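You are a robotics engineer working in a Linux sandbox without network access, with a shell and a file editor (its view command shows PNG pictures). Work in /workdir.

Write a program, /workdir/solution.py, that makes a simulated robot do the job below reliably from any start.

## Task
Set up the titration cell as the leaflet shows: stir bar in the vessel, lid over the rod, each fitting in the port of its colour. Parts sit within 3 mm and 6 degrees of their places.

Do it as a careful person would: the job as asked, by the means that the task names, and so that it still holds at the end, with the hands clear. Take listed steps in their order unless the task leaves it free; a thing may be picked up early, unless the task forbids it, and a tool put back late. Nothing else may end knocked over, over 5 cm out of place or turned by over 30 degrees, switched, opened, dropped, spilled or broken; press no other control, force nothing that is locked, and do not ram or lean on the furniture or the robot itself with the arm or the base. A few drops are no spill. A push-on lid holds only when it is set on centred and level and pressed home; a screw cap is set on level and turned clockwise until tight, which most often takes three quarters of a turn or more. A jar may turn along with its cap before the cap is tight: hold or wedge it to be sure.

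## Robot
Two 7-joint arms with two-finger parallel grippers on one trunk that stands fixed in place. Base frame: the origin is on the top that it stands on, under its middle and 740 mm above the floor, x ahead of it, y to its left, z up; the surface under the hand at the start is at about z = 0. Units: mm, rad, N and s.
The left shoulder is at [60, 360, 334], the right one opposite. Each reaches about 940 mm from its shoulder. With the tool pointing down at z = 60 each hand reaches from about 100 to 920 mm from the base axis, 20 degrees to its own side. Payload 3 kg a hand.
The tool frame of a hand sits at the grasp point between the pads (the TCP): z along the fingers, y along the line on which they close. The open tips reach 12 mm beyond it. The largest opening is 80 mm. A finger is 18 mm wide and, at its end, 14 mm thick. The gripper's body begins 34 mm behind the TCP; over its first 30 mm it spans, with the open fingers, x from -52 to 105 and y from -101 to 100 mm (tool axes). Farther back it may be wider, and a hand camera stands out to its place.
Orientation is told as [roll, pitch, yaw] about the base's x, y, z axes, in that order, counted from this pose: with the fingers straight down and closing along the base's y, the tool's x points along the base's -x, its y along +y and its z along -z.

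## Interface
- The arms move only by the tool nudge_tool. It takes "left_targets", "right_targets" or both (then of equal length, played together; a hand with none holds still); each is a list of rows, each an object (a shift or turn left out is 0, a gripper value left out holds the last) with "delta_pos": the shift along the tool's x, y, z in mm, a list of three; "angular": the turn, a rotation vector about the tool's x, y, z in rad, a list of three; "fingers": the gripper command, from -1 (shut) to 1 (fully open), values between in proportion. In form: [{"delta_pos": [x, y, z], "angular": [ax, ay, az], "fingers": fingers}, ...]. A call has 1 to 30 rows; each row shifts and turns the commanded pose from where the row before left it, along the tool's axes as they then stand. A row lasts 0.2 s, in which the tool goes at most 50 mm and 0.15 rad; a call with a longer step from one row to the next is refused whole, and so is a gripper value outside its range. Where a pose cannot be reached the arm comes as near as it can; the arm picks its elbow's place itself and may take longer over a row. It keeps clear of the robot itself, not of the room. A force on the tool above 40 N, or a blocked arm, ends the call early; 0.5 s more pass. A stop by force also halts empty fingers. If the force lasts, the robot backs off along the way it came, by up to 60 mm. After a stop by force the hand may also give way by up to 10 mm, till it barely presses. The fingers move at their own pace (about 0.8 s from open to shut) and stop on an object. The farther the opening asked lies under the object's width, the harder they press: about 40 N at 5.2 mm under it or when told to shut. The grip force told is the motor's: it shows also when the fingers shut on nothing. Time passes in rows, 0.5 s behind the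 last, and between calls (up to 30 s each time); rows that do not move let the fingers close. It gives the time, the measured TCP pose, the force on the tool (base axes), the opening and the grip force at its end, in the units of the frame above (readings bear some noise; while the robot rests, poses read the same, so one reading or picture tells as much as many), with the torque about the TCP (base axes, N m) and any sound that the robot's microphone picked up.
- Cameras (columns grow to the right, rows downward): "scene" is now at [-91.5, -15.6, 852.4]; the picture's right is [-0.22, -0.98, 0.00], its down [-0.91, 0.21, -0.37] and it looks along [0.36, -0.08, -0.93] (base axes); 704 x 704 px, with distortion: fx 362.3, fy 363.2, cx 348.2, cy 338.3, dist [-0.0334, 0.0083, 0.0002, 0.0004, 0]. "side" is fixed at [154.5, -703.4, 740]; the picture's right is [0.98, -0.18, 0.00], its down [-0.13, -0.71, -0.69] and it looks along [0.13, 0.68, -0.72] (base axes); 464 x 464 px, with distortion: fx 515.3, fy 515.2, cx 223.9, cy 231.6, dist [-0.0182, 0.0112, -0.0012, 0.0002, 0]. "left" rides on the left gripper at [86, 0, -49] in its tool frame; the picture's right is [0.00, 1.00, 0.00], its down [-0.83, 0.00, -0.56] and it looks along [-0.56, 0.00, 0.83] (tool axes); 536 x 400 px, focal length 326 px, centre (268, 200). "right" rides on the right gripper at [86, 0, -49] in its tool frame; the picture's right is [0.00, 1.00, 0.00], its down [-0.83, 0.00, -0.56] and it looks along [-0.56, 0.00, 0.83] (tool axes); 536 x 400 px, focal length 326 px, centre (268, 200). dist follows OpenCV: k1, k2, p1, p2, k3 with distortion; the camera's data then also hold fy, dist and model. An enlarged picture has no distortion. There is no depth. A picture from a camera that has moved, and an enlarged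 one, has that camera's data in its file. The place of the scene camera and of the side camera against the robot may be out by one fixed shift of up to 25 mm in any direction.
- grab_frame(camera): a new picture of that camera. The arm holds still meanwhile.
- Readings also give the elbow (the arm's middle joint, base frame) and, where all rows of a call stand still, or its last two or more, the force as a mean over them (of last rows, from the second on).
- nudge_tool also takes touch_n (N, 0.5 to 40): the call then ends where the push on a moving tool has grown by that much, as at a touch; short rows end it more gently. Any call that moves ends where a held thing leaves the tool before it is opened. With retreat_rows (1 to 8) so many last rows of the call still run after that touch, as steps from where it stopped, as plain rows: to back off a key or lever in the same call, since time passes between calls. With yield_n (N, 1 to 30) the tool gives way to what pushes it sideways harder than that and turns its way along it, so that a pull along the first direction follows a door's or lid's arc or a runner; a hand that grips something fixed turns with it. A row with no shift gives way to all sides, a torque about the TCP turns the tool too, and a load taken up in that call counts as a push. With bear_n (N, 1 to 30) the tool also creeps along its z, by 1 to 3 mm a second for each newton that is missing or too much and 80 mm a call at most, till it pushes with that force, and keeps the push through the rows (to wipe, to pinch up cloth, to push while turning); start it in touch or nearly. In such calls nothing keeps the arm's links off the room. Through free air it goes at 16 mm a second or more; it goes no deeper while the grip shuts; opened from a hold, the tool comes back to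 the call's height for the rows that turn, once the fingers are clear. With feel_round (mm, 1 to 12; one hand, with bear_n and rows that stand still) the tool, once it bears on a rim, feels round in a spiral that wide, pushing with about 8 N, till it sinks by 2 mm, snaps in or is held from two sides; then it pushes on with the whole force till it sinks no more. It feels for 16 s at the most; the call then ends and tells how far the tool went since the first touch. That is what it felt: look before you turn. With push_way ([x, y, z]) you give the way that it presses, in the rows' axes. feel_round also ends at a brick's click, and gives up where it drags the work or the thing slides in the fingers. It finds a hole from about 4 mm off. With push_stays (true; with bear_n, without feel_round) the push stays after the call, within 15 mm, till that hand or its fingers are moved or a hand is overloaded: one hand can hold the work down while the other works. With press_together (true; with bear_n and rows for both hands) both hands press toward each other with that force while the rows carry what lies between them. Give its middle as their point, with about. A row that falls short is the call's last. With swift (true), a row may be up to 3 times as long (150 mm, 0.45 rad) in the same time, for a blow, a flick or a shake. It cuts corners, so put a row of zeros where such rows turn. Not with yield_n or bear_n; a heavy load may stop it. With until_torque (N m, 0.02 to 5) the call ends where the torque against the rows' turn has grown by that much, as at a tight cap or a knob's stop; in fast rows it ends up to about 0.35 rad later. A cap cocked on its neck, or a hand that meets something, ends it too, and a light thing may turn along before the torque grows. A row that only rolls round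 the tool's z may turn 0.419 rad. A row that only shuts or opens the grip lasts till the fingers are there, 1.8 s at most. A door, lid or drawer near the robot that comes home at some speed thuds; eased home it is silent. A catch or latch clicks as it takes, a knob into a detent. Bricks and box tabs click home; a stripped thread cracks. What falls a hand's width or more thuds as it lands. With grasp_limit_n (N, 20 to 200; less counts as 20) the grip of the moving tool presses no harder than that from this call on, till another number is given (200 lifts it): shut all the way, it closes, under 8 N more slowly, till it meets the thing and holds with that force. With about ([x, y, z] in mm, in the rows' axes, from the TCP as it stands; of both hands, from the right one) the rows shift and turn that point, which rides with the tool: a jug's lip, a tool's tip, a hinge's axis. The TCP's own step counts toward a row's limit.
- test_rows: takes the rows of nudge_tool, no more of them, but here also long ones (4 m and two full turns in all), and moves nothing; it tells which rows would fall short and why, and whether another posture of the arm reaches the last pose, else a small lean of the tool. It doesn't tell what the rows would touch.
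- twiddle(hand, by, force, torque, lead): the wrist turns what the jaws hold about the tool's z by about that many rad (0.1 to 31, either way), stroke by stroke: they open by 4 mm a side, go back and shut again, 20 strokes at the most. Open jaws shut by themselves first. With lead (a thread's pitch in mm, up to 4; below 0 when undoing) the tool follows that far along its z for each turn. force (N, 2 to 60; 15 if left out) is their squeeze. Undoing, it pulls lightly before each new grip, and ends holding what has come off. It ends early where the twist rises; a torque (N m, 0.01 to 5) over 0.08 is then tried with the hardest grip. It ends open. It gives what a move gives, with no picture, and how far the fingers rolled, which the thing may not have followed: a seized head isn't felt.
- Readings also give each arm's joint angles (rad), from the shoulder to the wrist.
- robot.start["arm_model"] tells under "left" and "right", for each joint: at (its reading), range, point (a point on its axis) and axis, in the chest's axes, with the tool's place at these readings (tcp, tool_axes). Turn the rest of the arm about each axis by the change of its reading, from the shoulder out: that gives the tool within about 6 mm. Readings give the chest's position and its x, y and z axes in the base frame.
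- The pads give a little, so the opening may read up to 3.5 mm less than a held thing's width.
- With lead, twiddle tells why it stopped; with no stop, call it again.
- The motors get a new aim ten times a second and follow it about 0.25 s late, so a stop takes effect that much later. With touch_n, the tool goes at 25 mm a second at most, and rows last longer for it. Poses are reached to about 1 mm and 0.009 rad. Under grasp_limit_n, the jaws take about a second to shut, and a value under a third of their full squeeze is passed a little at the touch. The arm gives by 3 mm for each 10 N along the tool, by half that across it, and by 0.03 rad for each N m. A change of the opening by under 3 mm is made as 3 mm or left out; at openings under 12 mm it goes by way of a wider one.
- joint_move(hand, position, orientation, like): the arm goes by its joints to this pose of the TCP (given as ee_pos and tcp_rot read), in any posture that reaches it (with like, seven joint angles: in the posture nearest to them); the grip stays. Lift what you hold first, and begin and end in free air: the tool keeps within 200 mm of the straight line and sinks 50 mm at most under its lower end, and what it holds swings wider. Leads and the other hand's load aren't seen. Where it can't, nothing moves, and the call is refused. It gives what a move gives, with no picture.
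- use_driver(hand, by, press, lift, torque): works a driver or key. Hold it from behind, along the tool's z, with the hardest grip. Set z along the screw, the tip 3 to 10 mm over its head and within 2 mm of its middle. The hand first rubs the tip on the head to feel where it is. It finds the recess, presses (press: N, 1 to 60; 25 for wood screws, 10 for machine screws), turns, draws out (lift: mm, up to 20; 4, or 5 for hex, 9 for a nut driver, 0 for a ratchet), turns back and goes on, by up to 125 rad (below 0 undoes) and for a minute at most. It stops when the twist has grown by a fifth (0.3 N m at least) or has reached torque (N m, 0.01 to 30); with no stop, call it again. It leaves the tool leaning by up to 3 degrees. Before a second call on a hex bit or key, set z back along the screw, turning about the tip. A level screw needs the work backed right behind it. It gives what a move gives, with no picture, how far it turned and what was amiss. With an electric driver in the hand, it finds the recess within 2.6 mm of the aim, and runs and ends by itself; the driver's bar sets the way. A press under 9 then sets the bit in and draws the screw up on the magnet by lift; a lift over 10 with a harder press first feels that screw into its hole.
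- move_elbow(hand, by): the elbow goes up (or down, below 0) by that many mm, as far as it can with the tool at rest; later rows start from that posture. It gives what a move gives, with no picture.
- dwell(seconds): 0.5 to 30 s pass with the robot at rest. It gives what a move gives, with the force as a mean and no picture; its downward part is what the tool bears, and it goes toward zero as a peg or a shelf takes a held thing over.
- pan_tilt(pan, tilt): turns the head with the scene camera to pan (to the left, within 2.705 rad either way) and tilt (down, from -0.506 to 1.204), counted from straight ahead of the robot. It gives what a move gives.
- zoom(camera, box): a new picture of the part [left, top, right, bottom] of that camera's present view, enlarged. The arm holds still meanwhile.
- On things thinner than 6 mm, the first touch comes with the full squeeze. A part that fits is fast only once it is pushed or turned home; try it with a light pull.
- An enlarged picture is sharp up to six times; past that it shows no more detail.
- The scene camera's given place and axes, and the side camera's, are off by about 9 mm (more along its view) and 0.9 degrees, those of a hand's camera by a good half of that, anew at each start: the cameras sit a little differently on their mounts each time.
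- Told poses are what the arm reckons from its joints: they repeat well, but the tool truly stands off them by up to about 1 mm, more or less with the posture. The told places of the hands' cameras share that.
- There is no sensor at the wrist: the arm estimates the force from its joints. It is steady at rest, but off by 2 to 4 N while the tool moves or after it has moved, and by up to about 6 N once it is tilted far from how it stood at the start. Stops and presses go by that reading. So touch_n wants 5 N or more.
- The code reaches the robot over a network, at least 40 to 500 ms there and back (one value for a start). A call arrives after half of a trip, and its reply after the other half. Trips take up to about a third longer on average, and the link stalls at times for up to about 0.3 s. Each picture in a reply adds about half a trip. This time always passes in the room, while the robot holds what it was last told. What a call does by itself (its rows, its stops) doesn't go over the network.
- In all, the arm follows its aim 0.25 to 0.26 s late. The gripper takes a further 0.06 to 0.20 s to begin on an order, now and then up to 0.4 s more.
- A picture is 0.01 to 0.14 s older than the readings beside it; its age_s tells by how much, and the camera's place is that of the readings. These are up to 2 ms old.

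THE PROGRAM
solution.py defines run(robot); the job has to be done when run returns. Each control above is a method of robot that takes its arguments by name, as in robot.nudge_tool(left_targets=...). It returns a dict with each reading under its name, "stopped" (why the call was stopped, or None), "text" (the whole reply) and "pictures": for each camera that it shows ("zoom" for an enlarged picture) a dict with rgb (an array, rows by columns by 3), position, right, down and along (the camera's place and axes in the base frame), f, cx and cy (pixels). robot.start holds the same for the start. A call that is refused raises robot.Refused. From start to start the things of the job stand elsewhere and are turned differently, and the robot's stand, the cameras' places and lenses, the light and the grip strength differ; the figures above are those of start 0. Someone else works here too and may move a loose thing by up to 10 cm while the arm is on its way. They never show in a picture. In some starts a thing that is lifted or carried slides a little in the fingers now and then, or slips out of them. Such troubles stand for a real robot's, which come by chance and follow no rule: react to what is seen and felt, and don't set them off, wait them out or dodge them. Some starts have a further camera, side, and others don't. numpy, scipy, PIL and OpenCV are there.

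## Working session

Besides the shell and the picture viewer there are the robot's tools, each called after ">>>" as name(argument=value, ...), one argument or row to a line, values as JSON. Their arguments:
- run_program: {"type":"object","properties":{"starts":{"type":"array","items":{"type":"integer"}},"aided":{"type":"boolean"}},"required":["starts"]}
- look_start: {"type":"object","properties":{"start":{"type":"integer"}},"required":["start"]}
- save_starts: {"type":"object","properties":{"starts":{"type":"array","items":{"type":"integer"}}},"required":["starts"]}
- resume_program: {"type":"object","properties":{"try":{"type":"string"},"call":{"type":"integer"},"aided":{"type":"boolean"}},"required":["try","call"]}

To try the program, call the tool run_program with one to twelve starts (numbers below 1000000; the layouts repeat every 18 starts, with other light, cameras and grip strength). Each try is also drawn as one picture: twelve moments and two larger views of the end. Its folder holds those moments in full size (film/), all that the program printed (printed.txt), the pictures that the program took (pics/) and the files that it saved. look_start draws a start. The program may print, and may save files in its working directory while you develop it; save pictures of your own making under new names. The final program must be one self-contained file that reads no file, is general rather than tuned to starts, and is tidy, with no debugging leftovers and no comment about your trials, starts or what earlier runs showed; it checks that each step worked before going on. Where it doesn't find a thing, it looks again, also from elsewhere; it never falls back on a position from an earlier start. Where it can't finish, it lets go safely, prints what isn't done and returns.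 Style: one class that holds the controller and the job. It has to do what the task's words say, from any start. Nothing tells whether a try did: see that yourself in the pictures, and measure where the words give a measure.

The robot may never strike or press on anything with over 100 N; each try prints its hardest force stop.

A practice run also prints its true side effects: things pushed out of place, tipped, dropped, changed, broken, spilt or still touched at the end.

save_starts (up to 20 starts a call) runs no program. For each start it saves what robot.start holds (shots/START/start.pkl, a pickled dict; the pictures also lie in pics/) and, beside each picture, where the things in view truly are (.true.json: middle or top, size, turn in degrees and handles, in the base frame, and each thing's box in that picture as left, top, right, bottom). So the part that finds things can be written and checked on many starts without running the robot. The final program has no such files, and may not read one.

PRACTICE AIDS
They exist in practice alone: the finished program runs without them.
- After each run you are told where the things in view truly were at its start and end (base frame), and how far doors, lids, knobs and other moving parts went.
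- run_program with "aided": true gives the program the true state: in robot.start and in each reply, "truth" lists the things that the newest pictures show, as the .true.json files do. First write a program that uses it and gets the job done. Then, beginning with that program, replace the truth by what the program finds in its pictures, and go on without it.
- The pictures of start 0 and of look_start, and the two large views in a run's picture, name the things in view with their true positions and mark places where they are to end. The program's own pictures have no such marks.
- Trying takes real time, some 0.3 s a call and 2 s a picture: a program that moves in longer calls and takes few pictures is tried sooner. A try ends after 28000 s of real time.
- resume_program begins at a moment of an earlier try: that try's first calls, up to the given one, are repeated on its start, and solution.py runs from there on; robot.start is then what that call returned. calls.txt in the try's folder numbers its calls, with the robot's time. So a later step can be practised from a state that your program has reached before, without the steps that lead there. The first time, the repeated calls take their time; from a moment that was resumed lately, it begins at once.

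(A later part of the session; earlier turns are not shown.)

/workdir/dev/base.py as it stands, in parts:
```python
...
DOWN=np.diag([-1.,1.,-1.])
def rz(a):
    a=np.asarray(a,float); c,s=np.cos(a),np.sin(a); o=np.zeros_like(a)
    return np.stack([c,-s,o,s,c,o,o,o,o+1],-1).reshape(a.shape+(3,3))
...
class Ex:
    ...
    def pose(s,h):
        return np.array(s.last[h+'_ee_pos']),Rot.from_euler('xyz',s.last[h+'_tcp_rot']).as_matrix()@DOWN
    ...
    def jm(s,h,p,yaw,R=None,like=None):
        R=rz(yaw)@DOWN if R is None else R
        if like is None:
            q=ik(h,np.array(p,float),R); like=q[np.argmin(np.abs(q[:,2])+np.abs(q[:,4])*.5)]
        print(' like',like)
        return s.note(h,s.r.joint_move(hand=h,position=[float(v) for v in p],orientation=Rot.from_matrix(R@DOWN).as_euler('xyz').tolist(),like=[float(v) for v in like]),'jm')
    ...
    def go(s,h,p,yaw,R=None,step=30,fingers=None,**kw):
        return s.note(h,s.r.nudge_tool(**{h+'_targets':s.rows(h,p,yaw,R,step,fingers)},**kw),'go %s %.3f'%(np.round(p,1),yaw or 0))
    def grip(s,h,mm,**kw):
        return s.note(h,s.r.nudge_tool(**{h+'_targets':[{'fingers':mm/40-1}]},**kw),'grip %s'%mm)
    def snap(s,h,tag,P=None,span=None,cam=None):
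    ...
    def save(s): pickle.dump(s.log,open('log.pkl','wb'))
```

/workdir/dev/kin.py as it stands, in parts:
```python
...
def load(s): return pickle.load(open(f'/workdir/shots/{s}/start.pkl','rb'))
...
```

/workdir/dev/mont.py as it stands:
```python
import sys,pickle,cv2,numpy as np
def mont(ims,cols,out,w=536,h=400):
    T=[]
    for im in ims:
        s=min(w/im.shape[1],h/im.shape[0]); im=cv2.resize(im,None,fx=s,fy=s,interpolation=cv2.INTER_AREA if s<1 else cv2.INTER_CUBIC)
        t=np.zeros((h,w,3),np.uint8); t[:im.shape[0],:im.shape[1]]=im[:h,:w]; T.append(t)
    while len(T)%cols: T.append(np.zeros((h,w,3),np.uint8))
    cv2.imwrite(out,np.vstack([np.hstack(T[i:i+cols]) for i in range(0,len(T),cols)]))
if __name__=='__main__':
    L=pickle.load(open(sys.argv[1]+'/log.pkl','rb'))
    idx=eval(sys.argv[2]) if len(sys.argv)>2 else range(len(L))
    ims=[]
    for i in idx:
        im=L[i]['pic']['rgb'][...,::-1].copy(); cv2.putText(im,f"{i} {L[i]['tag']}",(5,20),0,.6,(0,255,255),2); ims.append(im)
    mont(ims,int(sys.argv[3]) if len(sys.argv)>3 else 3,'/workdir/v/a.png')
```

View /workdir/v/a.png

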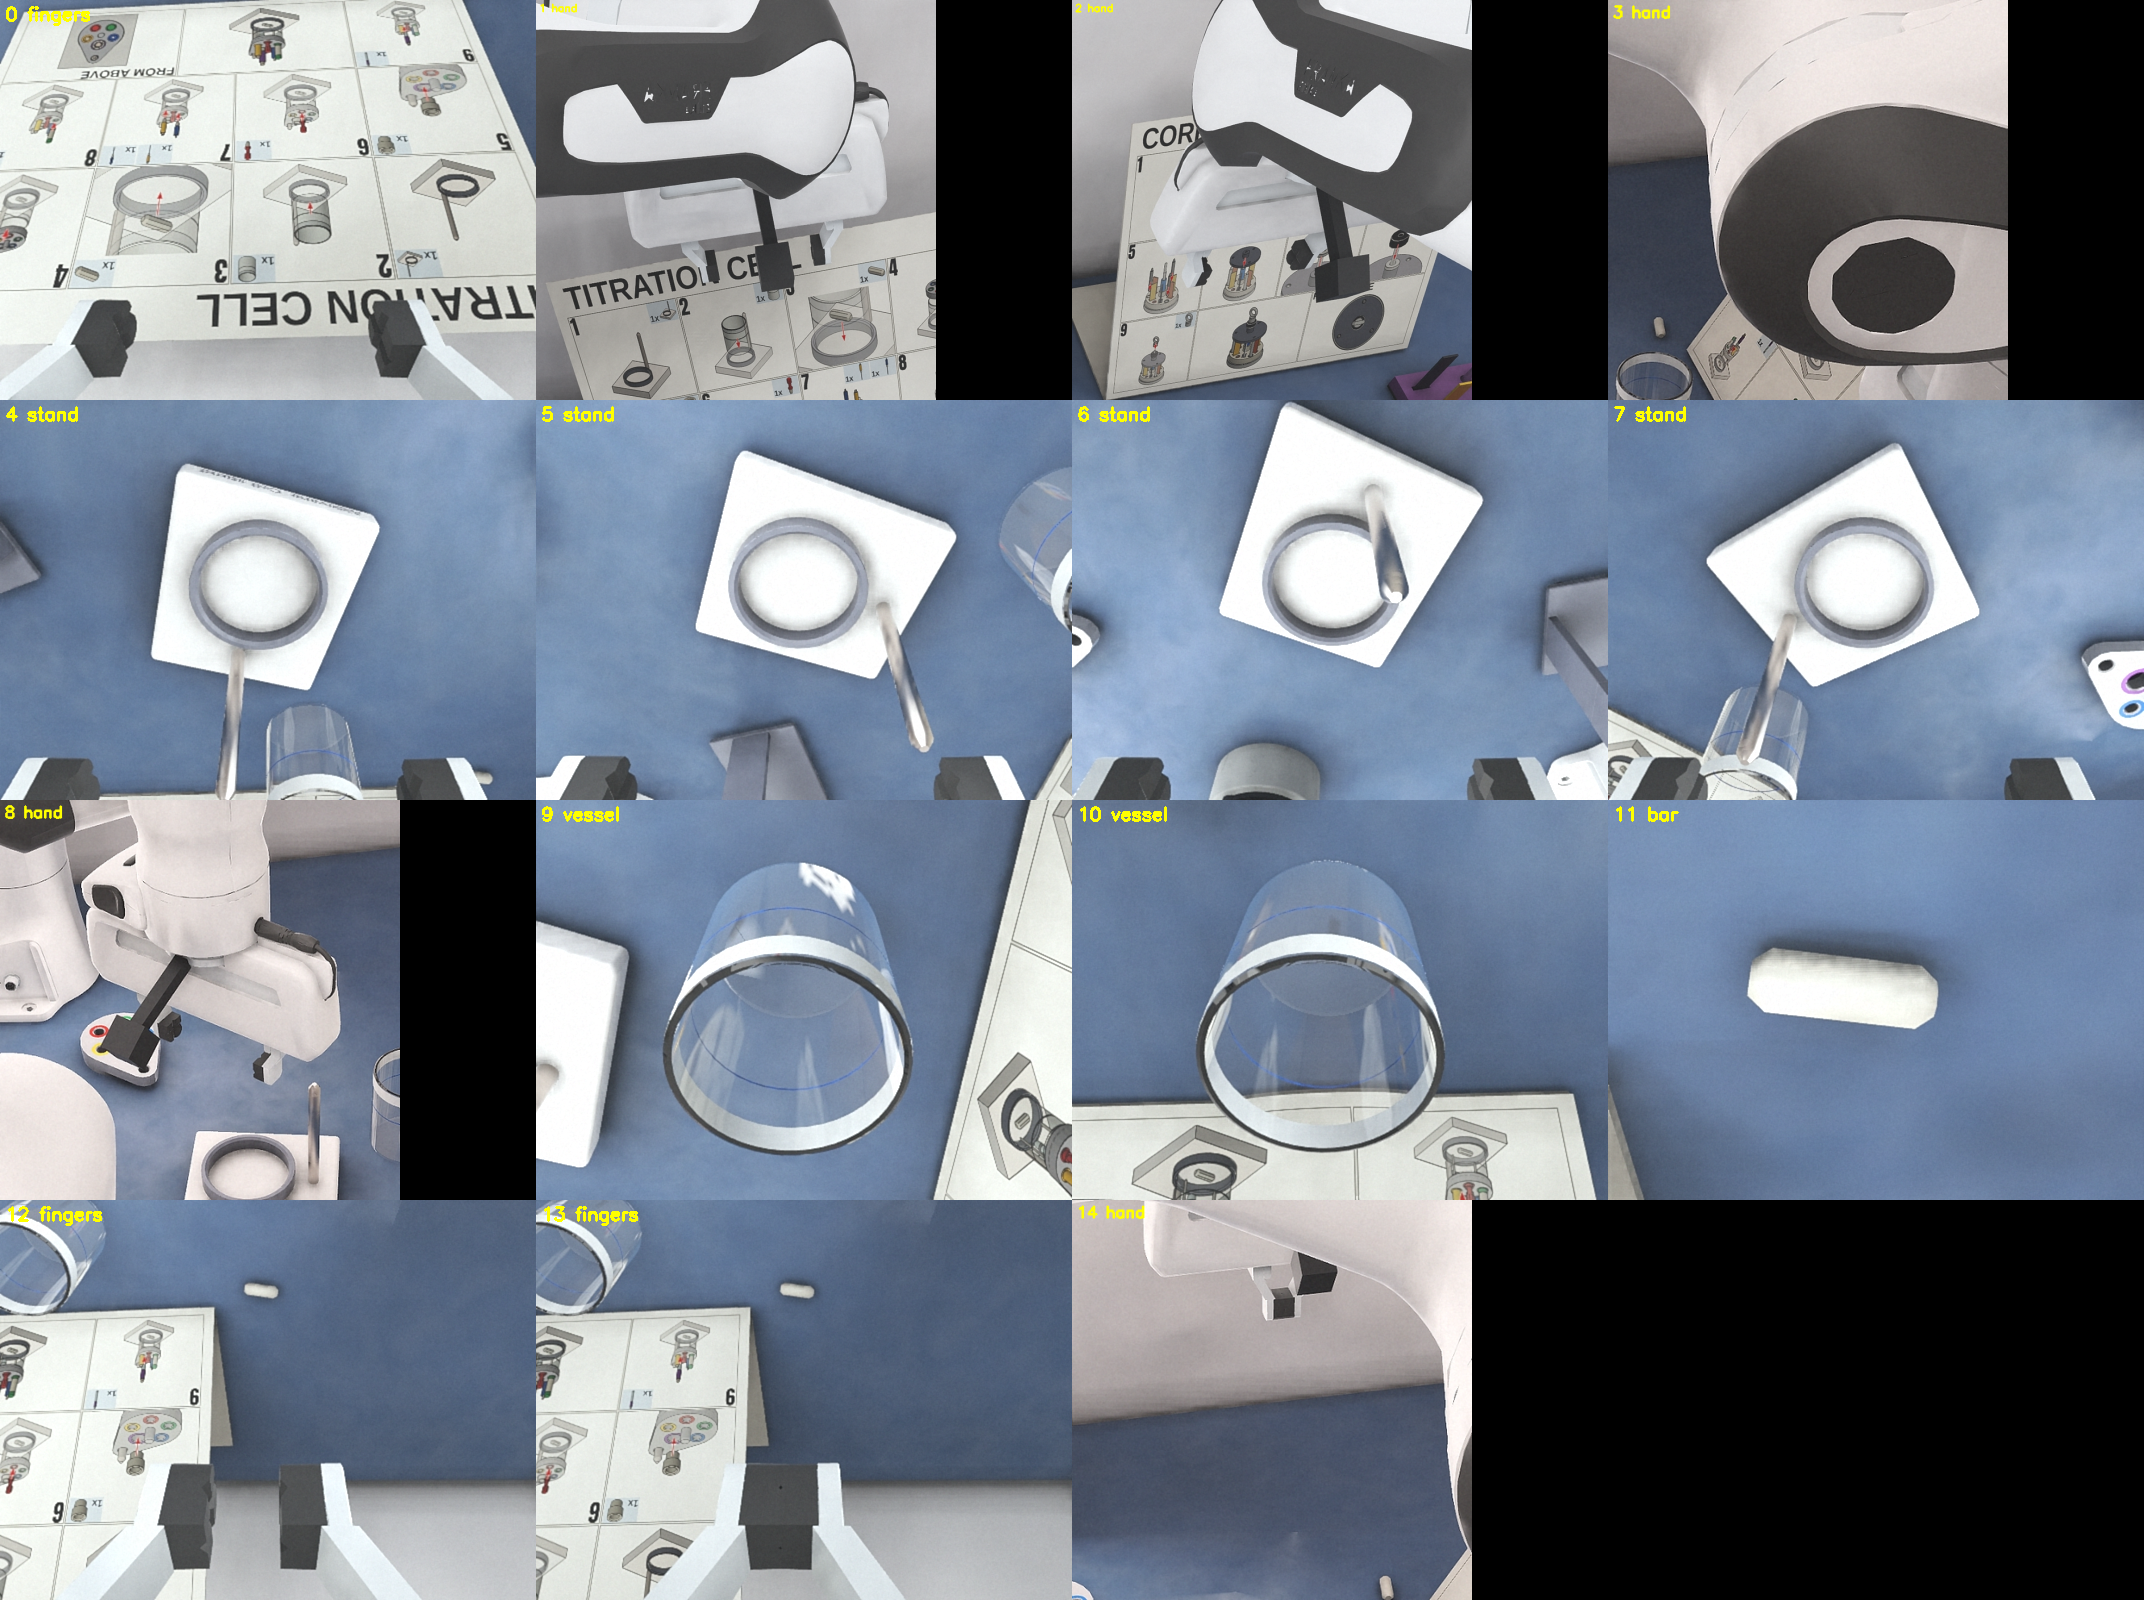

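```bash
cd /workdir; cat > dev/e2.py <<'E'
def run(robot):
    e=Ex(robot); L='left'; Rr='right'
    T={t['name']:t for t in robot.start['truth']}
    try:
        e.go(L,[500,300,400],0)
        S=np.array([140,195,18.]); S=np.array(T['cell lid']['centre'])+rz(np.radians(T['cell lid']['yaw']))@[0,-15,0]
        e.go(Rr,[350,-50,300],0.5)
        for yaw,z,off in ((0.8,90,-10),(2.0,90,-10),(3.3,90,-10),(4.5,90,-10),(3,200,60),(2,60,-30),(1,200,0)):
            p=S+rz(yaw)@[-off,0,0]; p[2]=z
            try:
                e.jm(Rr,p,yaw); e.snap(Rr,'lid',S,120)
            except Exception as x: print(x)
        e.go(Rr,[250,0,260],1)
        S=np.array([242,-33,30.])
        for yaw,z,off in ((0.8,170,-10),(2.0,170,-10),(3.3,170,-10),(4.5,170,-10),(3,260,0),(1.5,160,50)):
            p=S+rz(yaw)@[-off,0,0]; p[2]=z
            try:
                e.jm(Rr,p,yaw); e.snap(Rr,'stand',S+[0,0,20],190)
            except Exception as x: print(x)
        e.go(Rr,[300,-150,280],0.4)
        hy=np.radians(T['fitting holder']['yaw'])
        for n,gz in (('electrode sleeve',111.5),('port stopper',132),('dosing tip',130),('temperature probe',133),('glass electrode',133),('drying tube',145)):
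            c=np.array(T[n]['centre']); yaw=hy+2*np.pi*0
            if n=='electrode sleeve': yaw=hy
            e.jm(Rr,[c[0],c[1],230],yaw); e.grip(Rr,40)
            e.go(Rr,[c[0],c[1],175],yaw); e.snap(Rr,n,[c[0],c[1],115],80)
            e.go(Rr,[c[0],c[1],gz],yaw,step=15,touch_n=8); e.snap(Rr,n)
            e.grip(Rr,0); e.snap(Rr,n+' grip')
            e.go(Rr,[c[0],c[1],gz+105],yaw,step=15); e.snap(Rr,n+' up',e.pose(Rr)[0]-[0,0,40],110)
            q=e.last['right_joint angles']
            e.go(Rr,[330,-200,300],yaw)
            R=Rot.from_rotvec([1.2,0,0]).as_matrix()@rz(hy)@DOWN
            e.go(Rr,[330,-150,330],None,R)
            p,R=e.pose(Rr); P=p+R@[0,0,45]
            e.go(L,P+[-30,30,130],0)
            e.snap(L,n+' side',P,120); e.snap(L,n+' side',p+R@[0,0,30],50)
            if n in('dosing tip','temperature probe','glass electrode'): e.snap(L,n+' side',p+R@[0,0,100],50)
            e.snap(Rr,n+' side',P,170,cam='scene')
            e.go(L,[450,250,400],0)
            e.go(Rr,[330,-200,300],yaw)
            e.jm(Rr,[c[0],c[1],gz+105],yaw,like=q)
            e.go(Rr,[c[0],c[1],gz-1],yaw,step=10,touch_n=8)
            e.grip(Rr,40)
            e.go(Rr,[c[0],c[1],230],yaw)
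    finally: e.save()
E
cat dev/base.py dev/e2.py > solution.py
```

```text
(no output)
```

>>> run_program(
  starts=[0],
  aided=true,
)

```text
start 0: the program crashed; ended at 44 s after 26 calls; force stops 0; side effects: none; picture: runs/005_start0/film.png
truly, at the start (base frame, mm): cell stand middle [249.0, -35.0, 70.0], turned -105.0 degrees; titration vessel middle [397.0, 10.0, 43.0], turned 157.0 degrees; long stir bar middle [457.0, 176.0, 5.0], turned -99.0 degrees; cell lid middle [146.0, 184.0, 19.0], turned -161.0 degrees; electrode sleeve middle [214.0, -216.0, 98.0], turned -69.0 degrees; glass electrode middle [270.0, -366.0, 79.0], turned -69.0 degrees; dosing tip middle [242.0, -291.0, 81.0], turned -69.0 degrees; temperature probe middle [256.0, -328.0, 83.0], turned -69.0 degrees; drying tube middle [285.0, -403.0, 117.0], turned -69.0 degrees; port stopper middle [228.0, -253.0, 107.0], turned -69.0 degrees; leaflet middle [580.0, -74.0, 133.0], turned -87.0 degrees; keeper disc middle [418.0, -525.0, 12.0], turned -90.0 degrees; fitting holder middle [249.0, -310.0, 49.0], turned -69.0 degrees; slotted carrier middle [273.0, -525.0, 18.0], turned -90.0 degrees; leaflet middle [622.0, -690.0, 133.0], turned -90.0 degrees; basket foot middle [278.0, -690.0, 74.0], turned -90.0 degrees
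truly, at the end (base frame, mm): cell stand middle [249.0, -35.0, 70.0], turned -105.0 degrees; titration vessel middle [397.0, 10.0, 43.0], turned 157.0 degrees; long stir bar middle [457.0, 176.0, 5.0], turned -99.0 degrees; cell lid middle [146.0, 184.0, 19.0], turned -161.0 degrees; electrode sleeve middle [214.0, -216.0, 98.0], turned -69.0 degrees; glass electrode middle [270.0, -366.0, 79.0], turned -69.0 degrees; dosing tip middle [242.0, -291.0, 81.0], turned -69.0 degrees; temperature probe middle [256.0, -328.0, 83.0], turned -69.0 degrees; drying tube middle [285.0, -403.0, 117.0], turned -69.0 degrees; port stopper middle [228.0, -253.0, 107.0], turned -69.0 degrees; fitting holder middle [249.0, -310.0, 49.0], turned -69.0 degrees; leaflet middle [580.0, -74.0, 133.0], turned -87.0 degrees
0.004, 0.998] F [-0.4, -1.2, -0.3] open 79.9 0.0 q [1.15, -0.325, -0.065, 2.62, -0.028, 0.85, 0.11] 
 like [ 1.116 -0.184 -0.064  2.77  -0.022  0.556  0.272]
jm t 24.9 [249.3, -25.7, 170.8] [0.005, -0.002, 0.797] F [0.4, -1.1, 0.2] open 79.9 0.1 q [1.1, -0.187, -0.047, 2.772, -0.007, 0.553, 0.26] 
 like [ 1.041 -0.195  0.046  2.781  0.017  0.555 -0.928]
jm t 27.9 [237.6, -24.3, 169.9] [0.0, -0.004, 2.0] F [-1.0, -0.7, 0.5] open 79.9 0.0 q [1.07, -0.195, 0.014, 2.784, 0.01, 0.552, -0.923] 
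 like [ 1.107 -0.23  -0.025  2.819 -0.011  0.553 -2.208]
jm t 31.0 [232.2, -34.5, 170.2] [-0.002, -0.003, -2.977] F [-0.3, -1.3, 0.2] open 79.9 0.1 q [1.108, -0.23, -0.028, 2.819, -0.005, 0.553, -2.218] 
 like [ 1.047 -0.24   0.009  2.829  0.004  0.553 -3.448]
jm t 34.1 [240.0, -43.0, 169.8] [-0.003, 0.004, -1.783] F [-0.2, -1.2, 0.0] open 79.9 0.1 q [1.07, -0.241, -0.019, 2.831, -0.002, 0.55, -3.447] 
 like [ 1.084 -0.435 -0.021  2.718 -0.012  0.859 -1.928]
jm t 37.5 [241.5, -33.0, 259.8] [0.0, 0.004, 2.996] F [-0.7, -1.3, -1.0] open 79.9 0.1 q [1.075, -0.436, -0.012, 2.719, -0.01, 0.857, -1.925] 
 like [ 1.024 -0.317 -0.031  2.941 -0.019  0.517 -0.488]
jm t 40.8 [238.2, -83.3, 159.6] [0.002, 0.002, 1.498] F [0.6, -0.7, 0.1] open 79.9 0.1 q [1.005, -0.316, -0.009, 2.941, -0.003, 0.518, -0.497] 
go [ 300 -150  280] 0.400 t 43.6 [300.2, -150.0, 280.9] [0.002, 0.004, 0.403] F [0.2, -0.9, -0.6] open 79.9 0.0 q [0.651, -0.679, 0.068, 2.834, 0.054, 0.988, 0.271] 
Traceback (most recent call last):
  File "solution.py", line 97, in run
    e.jm(Rr,[c[0],c[1],230],yaw); e.grip(Rr,40)
    ~~~~^^^^^^^^^^^^^^^^^^^^^^^^
  File "solution.py", line 43, in jm
    q=ik(h,np.array(p,float),R); like=q[np.argmin(np.abs(q[:,2])+np.abs(q[:,4])*.5)]
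                                        ~~~~~~~~~^^^^^^^^^^^^^^^^^^^^^^^^^^^^^^^^^^
ValueError: attempt to get argmin of an empty sequence
```

```bash
cd /workdir; d=$(ls -d runs/* | tail -1); echo $d; grep -v like $d/printed.txt | cut -c1-170 | grep -n -i -E "grip 0|stop|touch|no way|force|found" ; python3 -c "
import pickle
L=pickle.load(open('$d/log.pkl','rb')); print([(i,l['tag']) for i,l in enumerate(L)])"
```

```text
runs/005_start0
3:it found no way there; nothing moved
5:it found no way there; nothing moved
8:it found no way there; nothing moved
9:it found no way there; nothing moved
[(0, 'lid'), (1, 'lid'), (2, 'lid'), (3, 'stand'), (4, 'stand'), (5, 'stand'), (6, 'stand'), (7, 'stand'), (8, 'stand')]
```

```bash
cd /workdir; cat > dev/e2.py <<'E'
def run(robot):
    e=Ex(robot); L='left'; Rr='right'
    T={t['name']:t for t in robot.start['truth']}
    try:
        e.go(L,[500,300,400],0)
        S=np.array(T['cell lid']['centre'])+rz(np.radians(T['cell lid']['yaw']))@[0,-15,0]
        e.go(Rr,[400,-50,300],0.5)
        for yaw,z,off in ((0.2,90,-10),(1.4,90,-10),(2.6,90,-10),(3.8,90,-10),(3,200,60),(2,60,-30),(1,200,0)):
            p=S+rz(yaw)@[-off,0,0]; p[2]=z
            try:
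                e.jm(Rr,p,yaw); e.snap(Rr,'lid',S,120)
            except Exception as x: print(x)
        e.go(Rr,[300,150,260],1)
        S=np.array(T['cell stand']['centre']); S[2]=30
        for yaw,z,off in ((0.2,170,-10),(1.4,170,-10),(2.6,170,-10),(3.8,170,-10),(3,260,0),(1.5,160,50)):
            p=S+rz(yaw)@[-off,0,0]; p[2]=z
            try:
                e.jm(Rr,p,yaw); e.snap(Rr,'stand',S+[0,0,20],190)
            except Exception as x: print(x)
        e.go(Rr,[330,-100,280],0.4)
        hy=np.radians(T['fitting holder']['yaw'])
        for n,gz in (('electrode sleeve',111.5),('port stopper',132),('dosing tip',130),('temperature probe',133),('glass electrode',133),('drying tube',145)):
            c=np.array(T[n]['centre']); yaw=hy
            e.jm(Rr,[c[0],c[1],230],yaw); e.grip(Rr,40)
            e.go(Rr,[c[0],c[1],175],yaw); e.snap(Rr,n,[c[0],c[1],115],80)
            e.go(Rr,[c[0],c[1],gz],yaw,step=15,touch_n=8); e.snap(Rr,n)
            e.grip(Rr,0); e.snap(Rr,n+' grip')
            e.go(Rr,[c[0],c[1],gz+105],yaw,step=15); e.snap(Rr,n+' up',e.pose(Rr)[0]-[0,0,40],110)
            q=e.last['right_joint angles']
            e.go(Rr,[380,-150,300],yaw)
            R=Rot.from_rotvec([1.2,0,0]).as_matrix()@rz(hy)@DOWN
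            e.go(Rr,[380,-50,330],None,R)
            p,R=e.pose(Rr); P=p+R@[0,0,45]
            e.go(L,P+[-30,30,130],0)
            e.snap(L,n+' side',P,120); e.snap(L,n+' side',p+R@[0,0,30],50)
            if n in('dosing tip','temperature probe','glass electrode'): e.snap(L,n+' side',p+R@[0,0,100],50)
            e.go(L,[450,250,400],0)
            e.go(Rr,[380,-150,300],yaw)
            e.jm(Rr,[c[0],c[1],gz+105],yaw,like=q)
            e.go(Rr,[c[0],c[1],gz-1],yaw,step=10,touch_n=8)
            e.grip(Rr,40)
            e.go(Rr,[c[0],c[1],230],yaw)
    finally: e.save()
E
cat dev/base.py dev/e2.py > solution.py
```

```text
(no output)
```

>>> run_program(
  starts=[7],
  aided=true,
)

```text
start 7: the program ran to its end; ended at 223 s after 158 calls; force stops 0; side effects: none; picture: runs/006_start7/film.png
truly, at the start (base frame, mm): cell stand middle [308.0, 72.0, 70.0], turned -6.0 degrees; titration vessel middle [29.0, 112.0, 43.0], turned -49.0 degrees; long stir bar middle [463.0, 237.0, 5.0], turned -81.0 degrees; cell lid middle [310.0, 272.0, 19.0], turned 44.0 degrees; electrode sleeve middle [302.0, -100.0, 98.0], turned -67.0 degrees; glass electrode middle [364.0, -247.0, 79.0], turned -67.0 degrees; dosing tip middle [333.0, -174.0, 81.0], turned -67.0 degrees; temperature probe middle [348.0, -211.0, 83.0], turned -67.0 degrees; drying tube middle [379.0, -284.0, 117.0], turned -67.0 degrees; port stopper middle [317.0, -137.0, 107.0], turned -67.0 degrees; fitting holder middle [340.0, -192.0, 49.0], turned -67.0 degrees; leaflet middle [565.0, -38.0, 133.0], turned -92.0 degrees; keeper disc middle [368.0, -475.0, 12.0], turned -90.0 degrees; slotted carrier middle [223.0, -475.0, 18.0], turned -90.0 degrees; leaflet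 middle [572.0, -640.0, 133.0], turned -90.0 degrees
truly, at the end (base frame, mm): cell stand middle [308.0, 72.0, 70.0], turned -6.0 degrees; titration vessel middle [29.0, 112.0, 43.0], turned -49.0 degrees; long stir bar middle [463.0, 237.0, 5.0], turned -81.0 degrees; cell lid middle [310.0, 272.0, 19.0], turned 44.0 degrees; electrode sleeve middle [302.0, -99.0, 98.0], turned -67.0 degrees; glass electrode middle [364.0, -247.0, 79.0], turned -67.0 degrees; dosing tip middle [333.0, -173.0, 81.0], turned -68.0 degrees; temperature probe middle [347.0, -209.0, 83.0], turned -67.0 degrees; drying tube middle [379.0, -285.0, 117.0], turned -67.0 degrees; port stopper middle [317.0, -137.0, 107.0], turned -67.0 degrees; fitting holder middle [340.0, -192.0, 49.0], turned -67.0 degrees; keeper disc middle [368.0, -475.0, 12.0], turned -90.0 degrees; slotted carrier middle [223.0, -475.0, 18.0], turned -90.0 degrees; leaflet middle [565.0, -38.0, 133.0], turned -92.0 degrees; leaflet middle [572.0, -640.0, 133.0], turned -90.0 degrees; basket foot middle [228.0, -640.0, 74.0], turned -90.0 degrees
  0.015  0.794  1.392]
jm t 194.4 [378.3, -284.1, 229.8] [-0.005, 0.0, -1.166] F [-0.1, 2.3, 0.3] open 39.7 0.0 q [0.229, -0.539, 0.007, 2.887, 0.003, 0.799, 1.396] 
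grip 40 t 195.2 [378.3, -283.8, 229.9] [-0.004, -0.002, -1.166] F [-0.2, 2.0, 0.2] open 39.7 0.1 q [0.227, -0.539, 0.009, 2.887, 0.003, 0.799, 1.4] 
go [ 379. -284.  175.] -1.169 t 196.2 [379.3, -283.8, 174.9] [0.0, 0.005, -1.174] F [0.0, 0.4, -1.0] open 39.7 0.0 q [0.225, -0.374, 0.01, 2.937, 0.017, 0.579, 1.395] 
go [ 379. -284.  145.] -1.169 t 198.3 [379.8, -284.5, 145.9] [0.003, -0.002, -1.168] F [-0.4, 0.2, -0.1] open 39.7 0.1 q [0.216, -0.267, 0.017, 2.951, 0.007, 0.454, 1.396] 
grip 0 t 199.7 [379.7, -284.5, 145.9] [0.003, -0.002, -1.168] F [-0.3, 0.2, 0.1] open 15.0 45.0 q [0.216, -0.267, 0.017, 2.951, 0.007, 0.454, 1.396] 
go [ 379. -284.  250.] -1.169 t 201.9 [378.8, -283.5, 249.7] [0.003, -0.002, -1.169] F [-1.2, 0.3, -0.4] open 15.0 45.6 q [0.211, -0.588, 0.026, 2.864, 0.017, 0.862, 1.391] 
go [ 380 -150  300] -1.169 t 203.8 [380.1, -149.8, 300.1] [0.0, 0.0, -1.17] F [-3.4, 0.1, -0.4] open 15.0 45.4 q [0.339, -0.483, 0.236, 2.632, 0.131, 0.986, 1.644] 
go [380 -50 330] 0.000 t 206.2 [380.1, -50.0, 330.4] [0.78, 1.037, -0.712] F [-2.3, -1.5, -0.3] open 15.0 45.5 q [0.881, -0.443, -0.351, 2.731, 1.546, 0.819, 0.51] 
go [349.9  22.  444.1] 0.000 t 208.8 [349.9, 22.0, 445.4] [0.002, 0.002, 0.0] F [-1.0, -0.2, -0.2] open 80.0 0.1 q [0.346, -0.407, 0.435, 2.159, 0.171, 1.36, 0.712] 
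go [450 250 400] 0.000 t 211.6 [449.6, 250.4, 398.3] [-0.002, 0.002, 0.0] F [-1.5, -0.7, 1.8] open 80.0 0.0 q [0.178, -0.482, 0.082, 2.382, 0.044, 1.243, 0.236] 
go [ 380 -150  300] -1.169 t 214.1 [380.5, -150.1, 299.5] [0.003, -0.004, -1.171] F [-1.6, -0.3, -0.9] open 15.0 45.3 q [0.37, -0.48, 0.208, 2.635, 0.11, 0.977, 1.663] 
 like [0.211, -0.588, 0.026, 2.864, 0.017, 0.862, 1.391]
jm t 215.3 [378.9, -283.9, 249.8] [0.0, -0.002, -1.169] F [-0.9, 0.3, 0.8] open 15.0 44.9 q [0.218, -0.586, 0.019, 2.862, 0.012, 0.864, 1.395] 
go [ 379. -284.  144.] -1.169 t 220.3 [379.1, -283.7, 145.9] [0.0, -0.002, -1.169] F [-2.6, -0.9, 3.0] open 15.0 44.7 q [0.206, -0.269, 0.035, 2.951, 0.017, 0.457, 1.391] 
grip 40 t 221.3 [378.9, -283.8, 144.6] [0.0, -0.002, -1.169] F [-2.1, -2.0, 0.4] open 40.0 0.1 q [0.206, -0.264, 0.035, 2.951, 0.017, 0.452, 1.391] 
go [ 379. -284.  230.] -1.169 t 222.5 [378.6, -284.2, 229.8] [0.001, -0.002, -1.169] F [0.1, 1.8, -1.4] open 40.0 0.1 q [0.201, -0.543, 0.037, 2.89, 0.024, 0.792, 1.384]
```

```bash
cd /workdir; d=$(ls -d runs/* | tail -1); echo $d; grep -v like $d/printed.txt | sed 's/q \[[^]]*\]//' | grep -n -i -E "grip 0|stop|touch|no way|force|found" ; python3 -c "
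import pickle
L=pickle.load(open('$d/log.pkl','rb')); print([(i,l['tag']) for i,l in enumerate(L)])"
```

```text
runs/006_start7
7:it found no way there; nothing moved
22:grip 0 t 49.9 [301.9, -99.7, 111.6] [0.0, -0.002, -1.169] F [-0.2, -1.6, 1.0] open 21.1 45.3  
30:go [ 302.  -100.   110.5] -1.169 t 71.0 [301.6, -99.3, 111.4] [0.0, 0.0, -1.175] F [0.7, 1.1, 1.3] open 21.1 44.7  stopped in row 11 (right hand): the force on the tool changed by as much as was asked; the commanded pose now lies on the row's line, as far along as the tool got
37:grip 0 t 80.3 [317.2, -137.0, 132.3] [0.0, 0.0, -1.164] F [2.4, -0.3, 0.8] open 14.4 44.9  
45:go [ 317. -137.  131.] -1.169 t 100.6 [317.3, -137.4, 132.4] [-0.002, 0.004, -1.167] F [-1.3, 1.3, -1.1] open 14.4 45.4  stopped in row 11 (right hand): the force on the tool changed by as much as was asked; the commanded pose now lies on the row's line, as far along as the tool got
52:grip 0 t 110.2 [332.6, -174.8, 129.5] [-0.002, 0.002, -1.176] F [-0.2, 1.1, -1.2] open 13.8 45.2  
67:grip 0 t 139.7 [348.2, -211.3, 132.9] [0.002, -0.002, -1.173] F [0.5, 1.0, -1.6] open 13.8 44.6  
75:go [ 348. -211.  132.] -1.169 t 160.6 [347.3, -210.9, 133.7] [0.002, 0.0, -1.162] F [0.8, 2.0, -1.1] open 13.8 44.2  stopped in row 11 (right hand): the force on the tool changed by as much as was asked; the commanded pose now lies on the row's line, as far along as the tool got
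82:grip 0 t 170.3 [363.9, -247.4, 132.4] [-0.005, 0.001, -1.164] F [-0.7, 0.3, 0.1] open 15.0 45.2  
97:grip 0 t 199.7 [379.7, -284.5, 145.9] [0.003, -0.002, -1.168] F [-0.3, 0.2, 0.1] open 15.0 45.0  
[(0, 'lid'), (1, 'lid'), (2, 'lid'), (3, 'lid'), (4, 'lid'), (5, 'lid'), (6, 'stand'), (7, 'stand'), (8, 'stand'), (9, 'stand'), (10, 'stand'), (11, 'stand'), (12, 'electrode sleeve'), (13, 'electrode sleeve'), (14, 'electrode sleeve grip'), (15, 'electrode sleeve up'), (16, 'electrode sleeve side'), (17, 'electrode sleeve side'), (18, 'port stopper'), (19, 'port stopper'), (20, 'port stopper grip'), (21, 'port stopper up'), (22, 'port stopper side'), (23, 'port stopper side'), (24, 'dosing tip'), (25, 'dosing tip'), (26, 'dosing tip grip'), (27, 'dosing tip up'), (28, 'dosing tip side'), (29, 'dosing tip side'), (30, 'dosing tip side'), (31, 'temperature probe'), (32, 'temperature probe'), (33, 'temperature probe grip'), (34, 'temperature probe up'), (35, 'temperature probe side'), (36, 'temperature probe side'), (37, 'temperature probe side'), (38, 'glass electrode'), (39, 'glass electrode'), (40, 'glass electrode grip'), (41, 'glass electrode up'), (42, 'glass electrode side'), (43, 'glass electrode side'), (44, 'glass electrode side'), (45, 'drying tube'), (46, 'drying tube'), (47, 'drying tube grip'), (48, 'drying tube up'), (49, 'drying tube side'), (50, 'drying tube side')]
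```

```bash
cd /workdir; python3 dev/mont.py runs/006_start7 '[0,1,5,16,22,28,29,30,35,36,37,42,43,44,49,50]' 4; cp v/a.png v/b.png;  python3 dev/mont.py runs/006_start7 '[12,14,15,18,20,21,24,27,31,34,38,40,41,45,47,48]' 4
```

```text
(no output)
```

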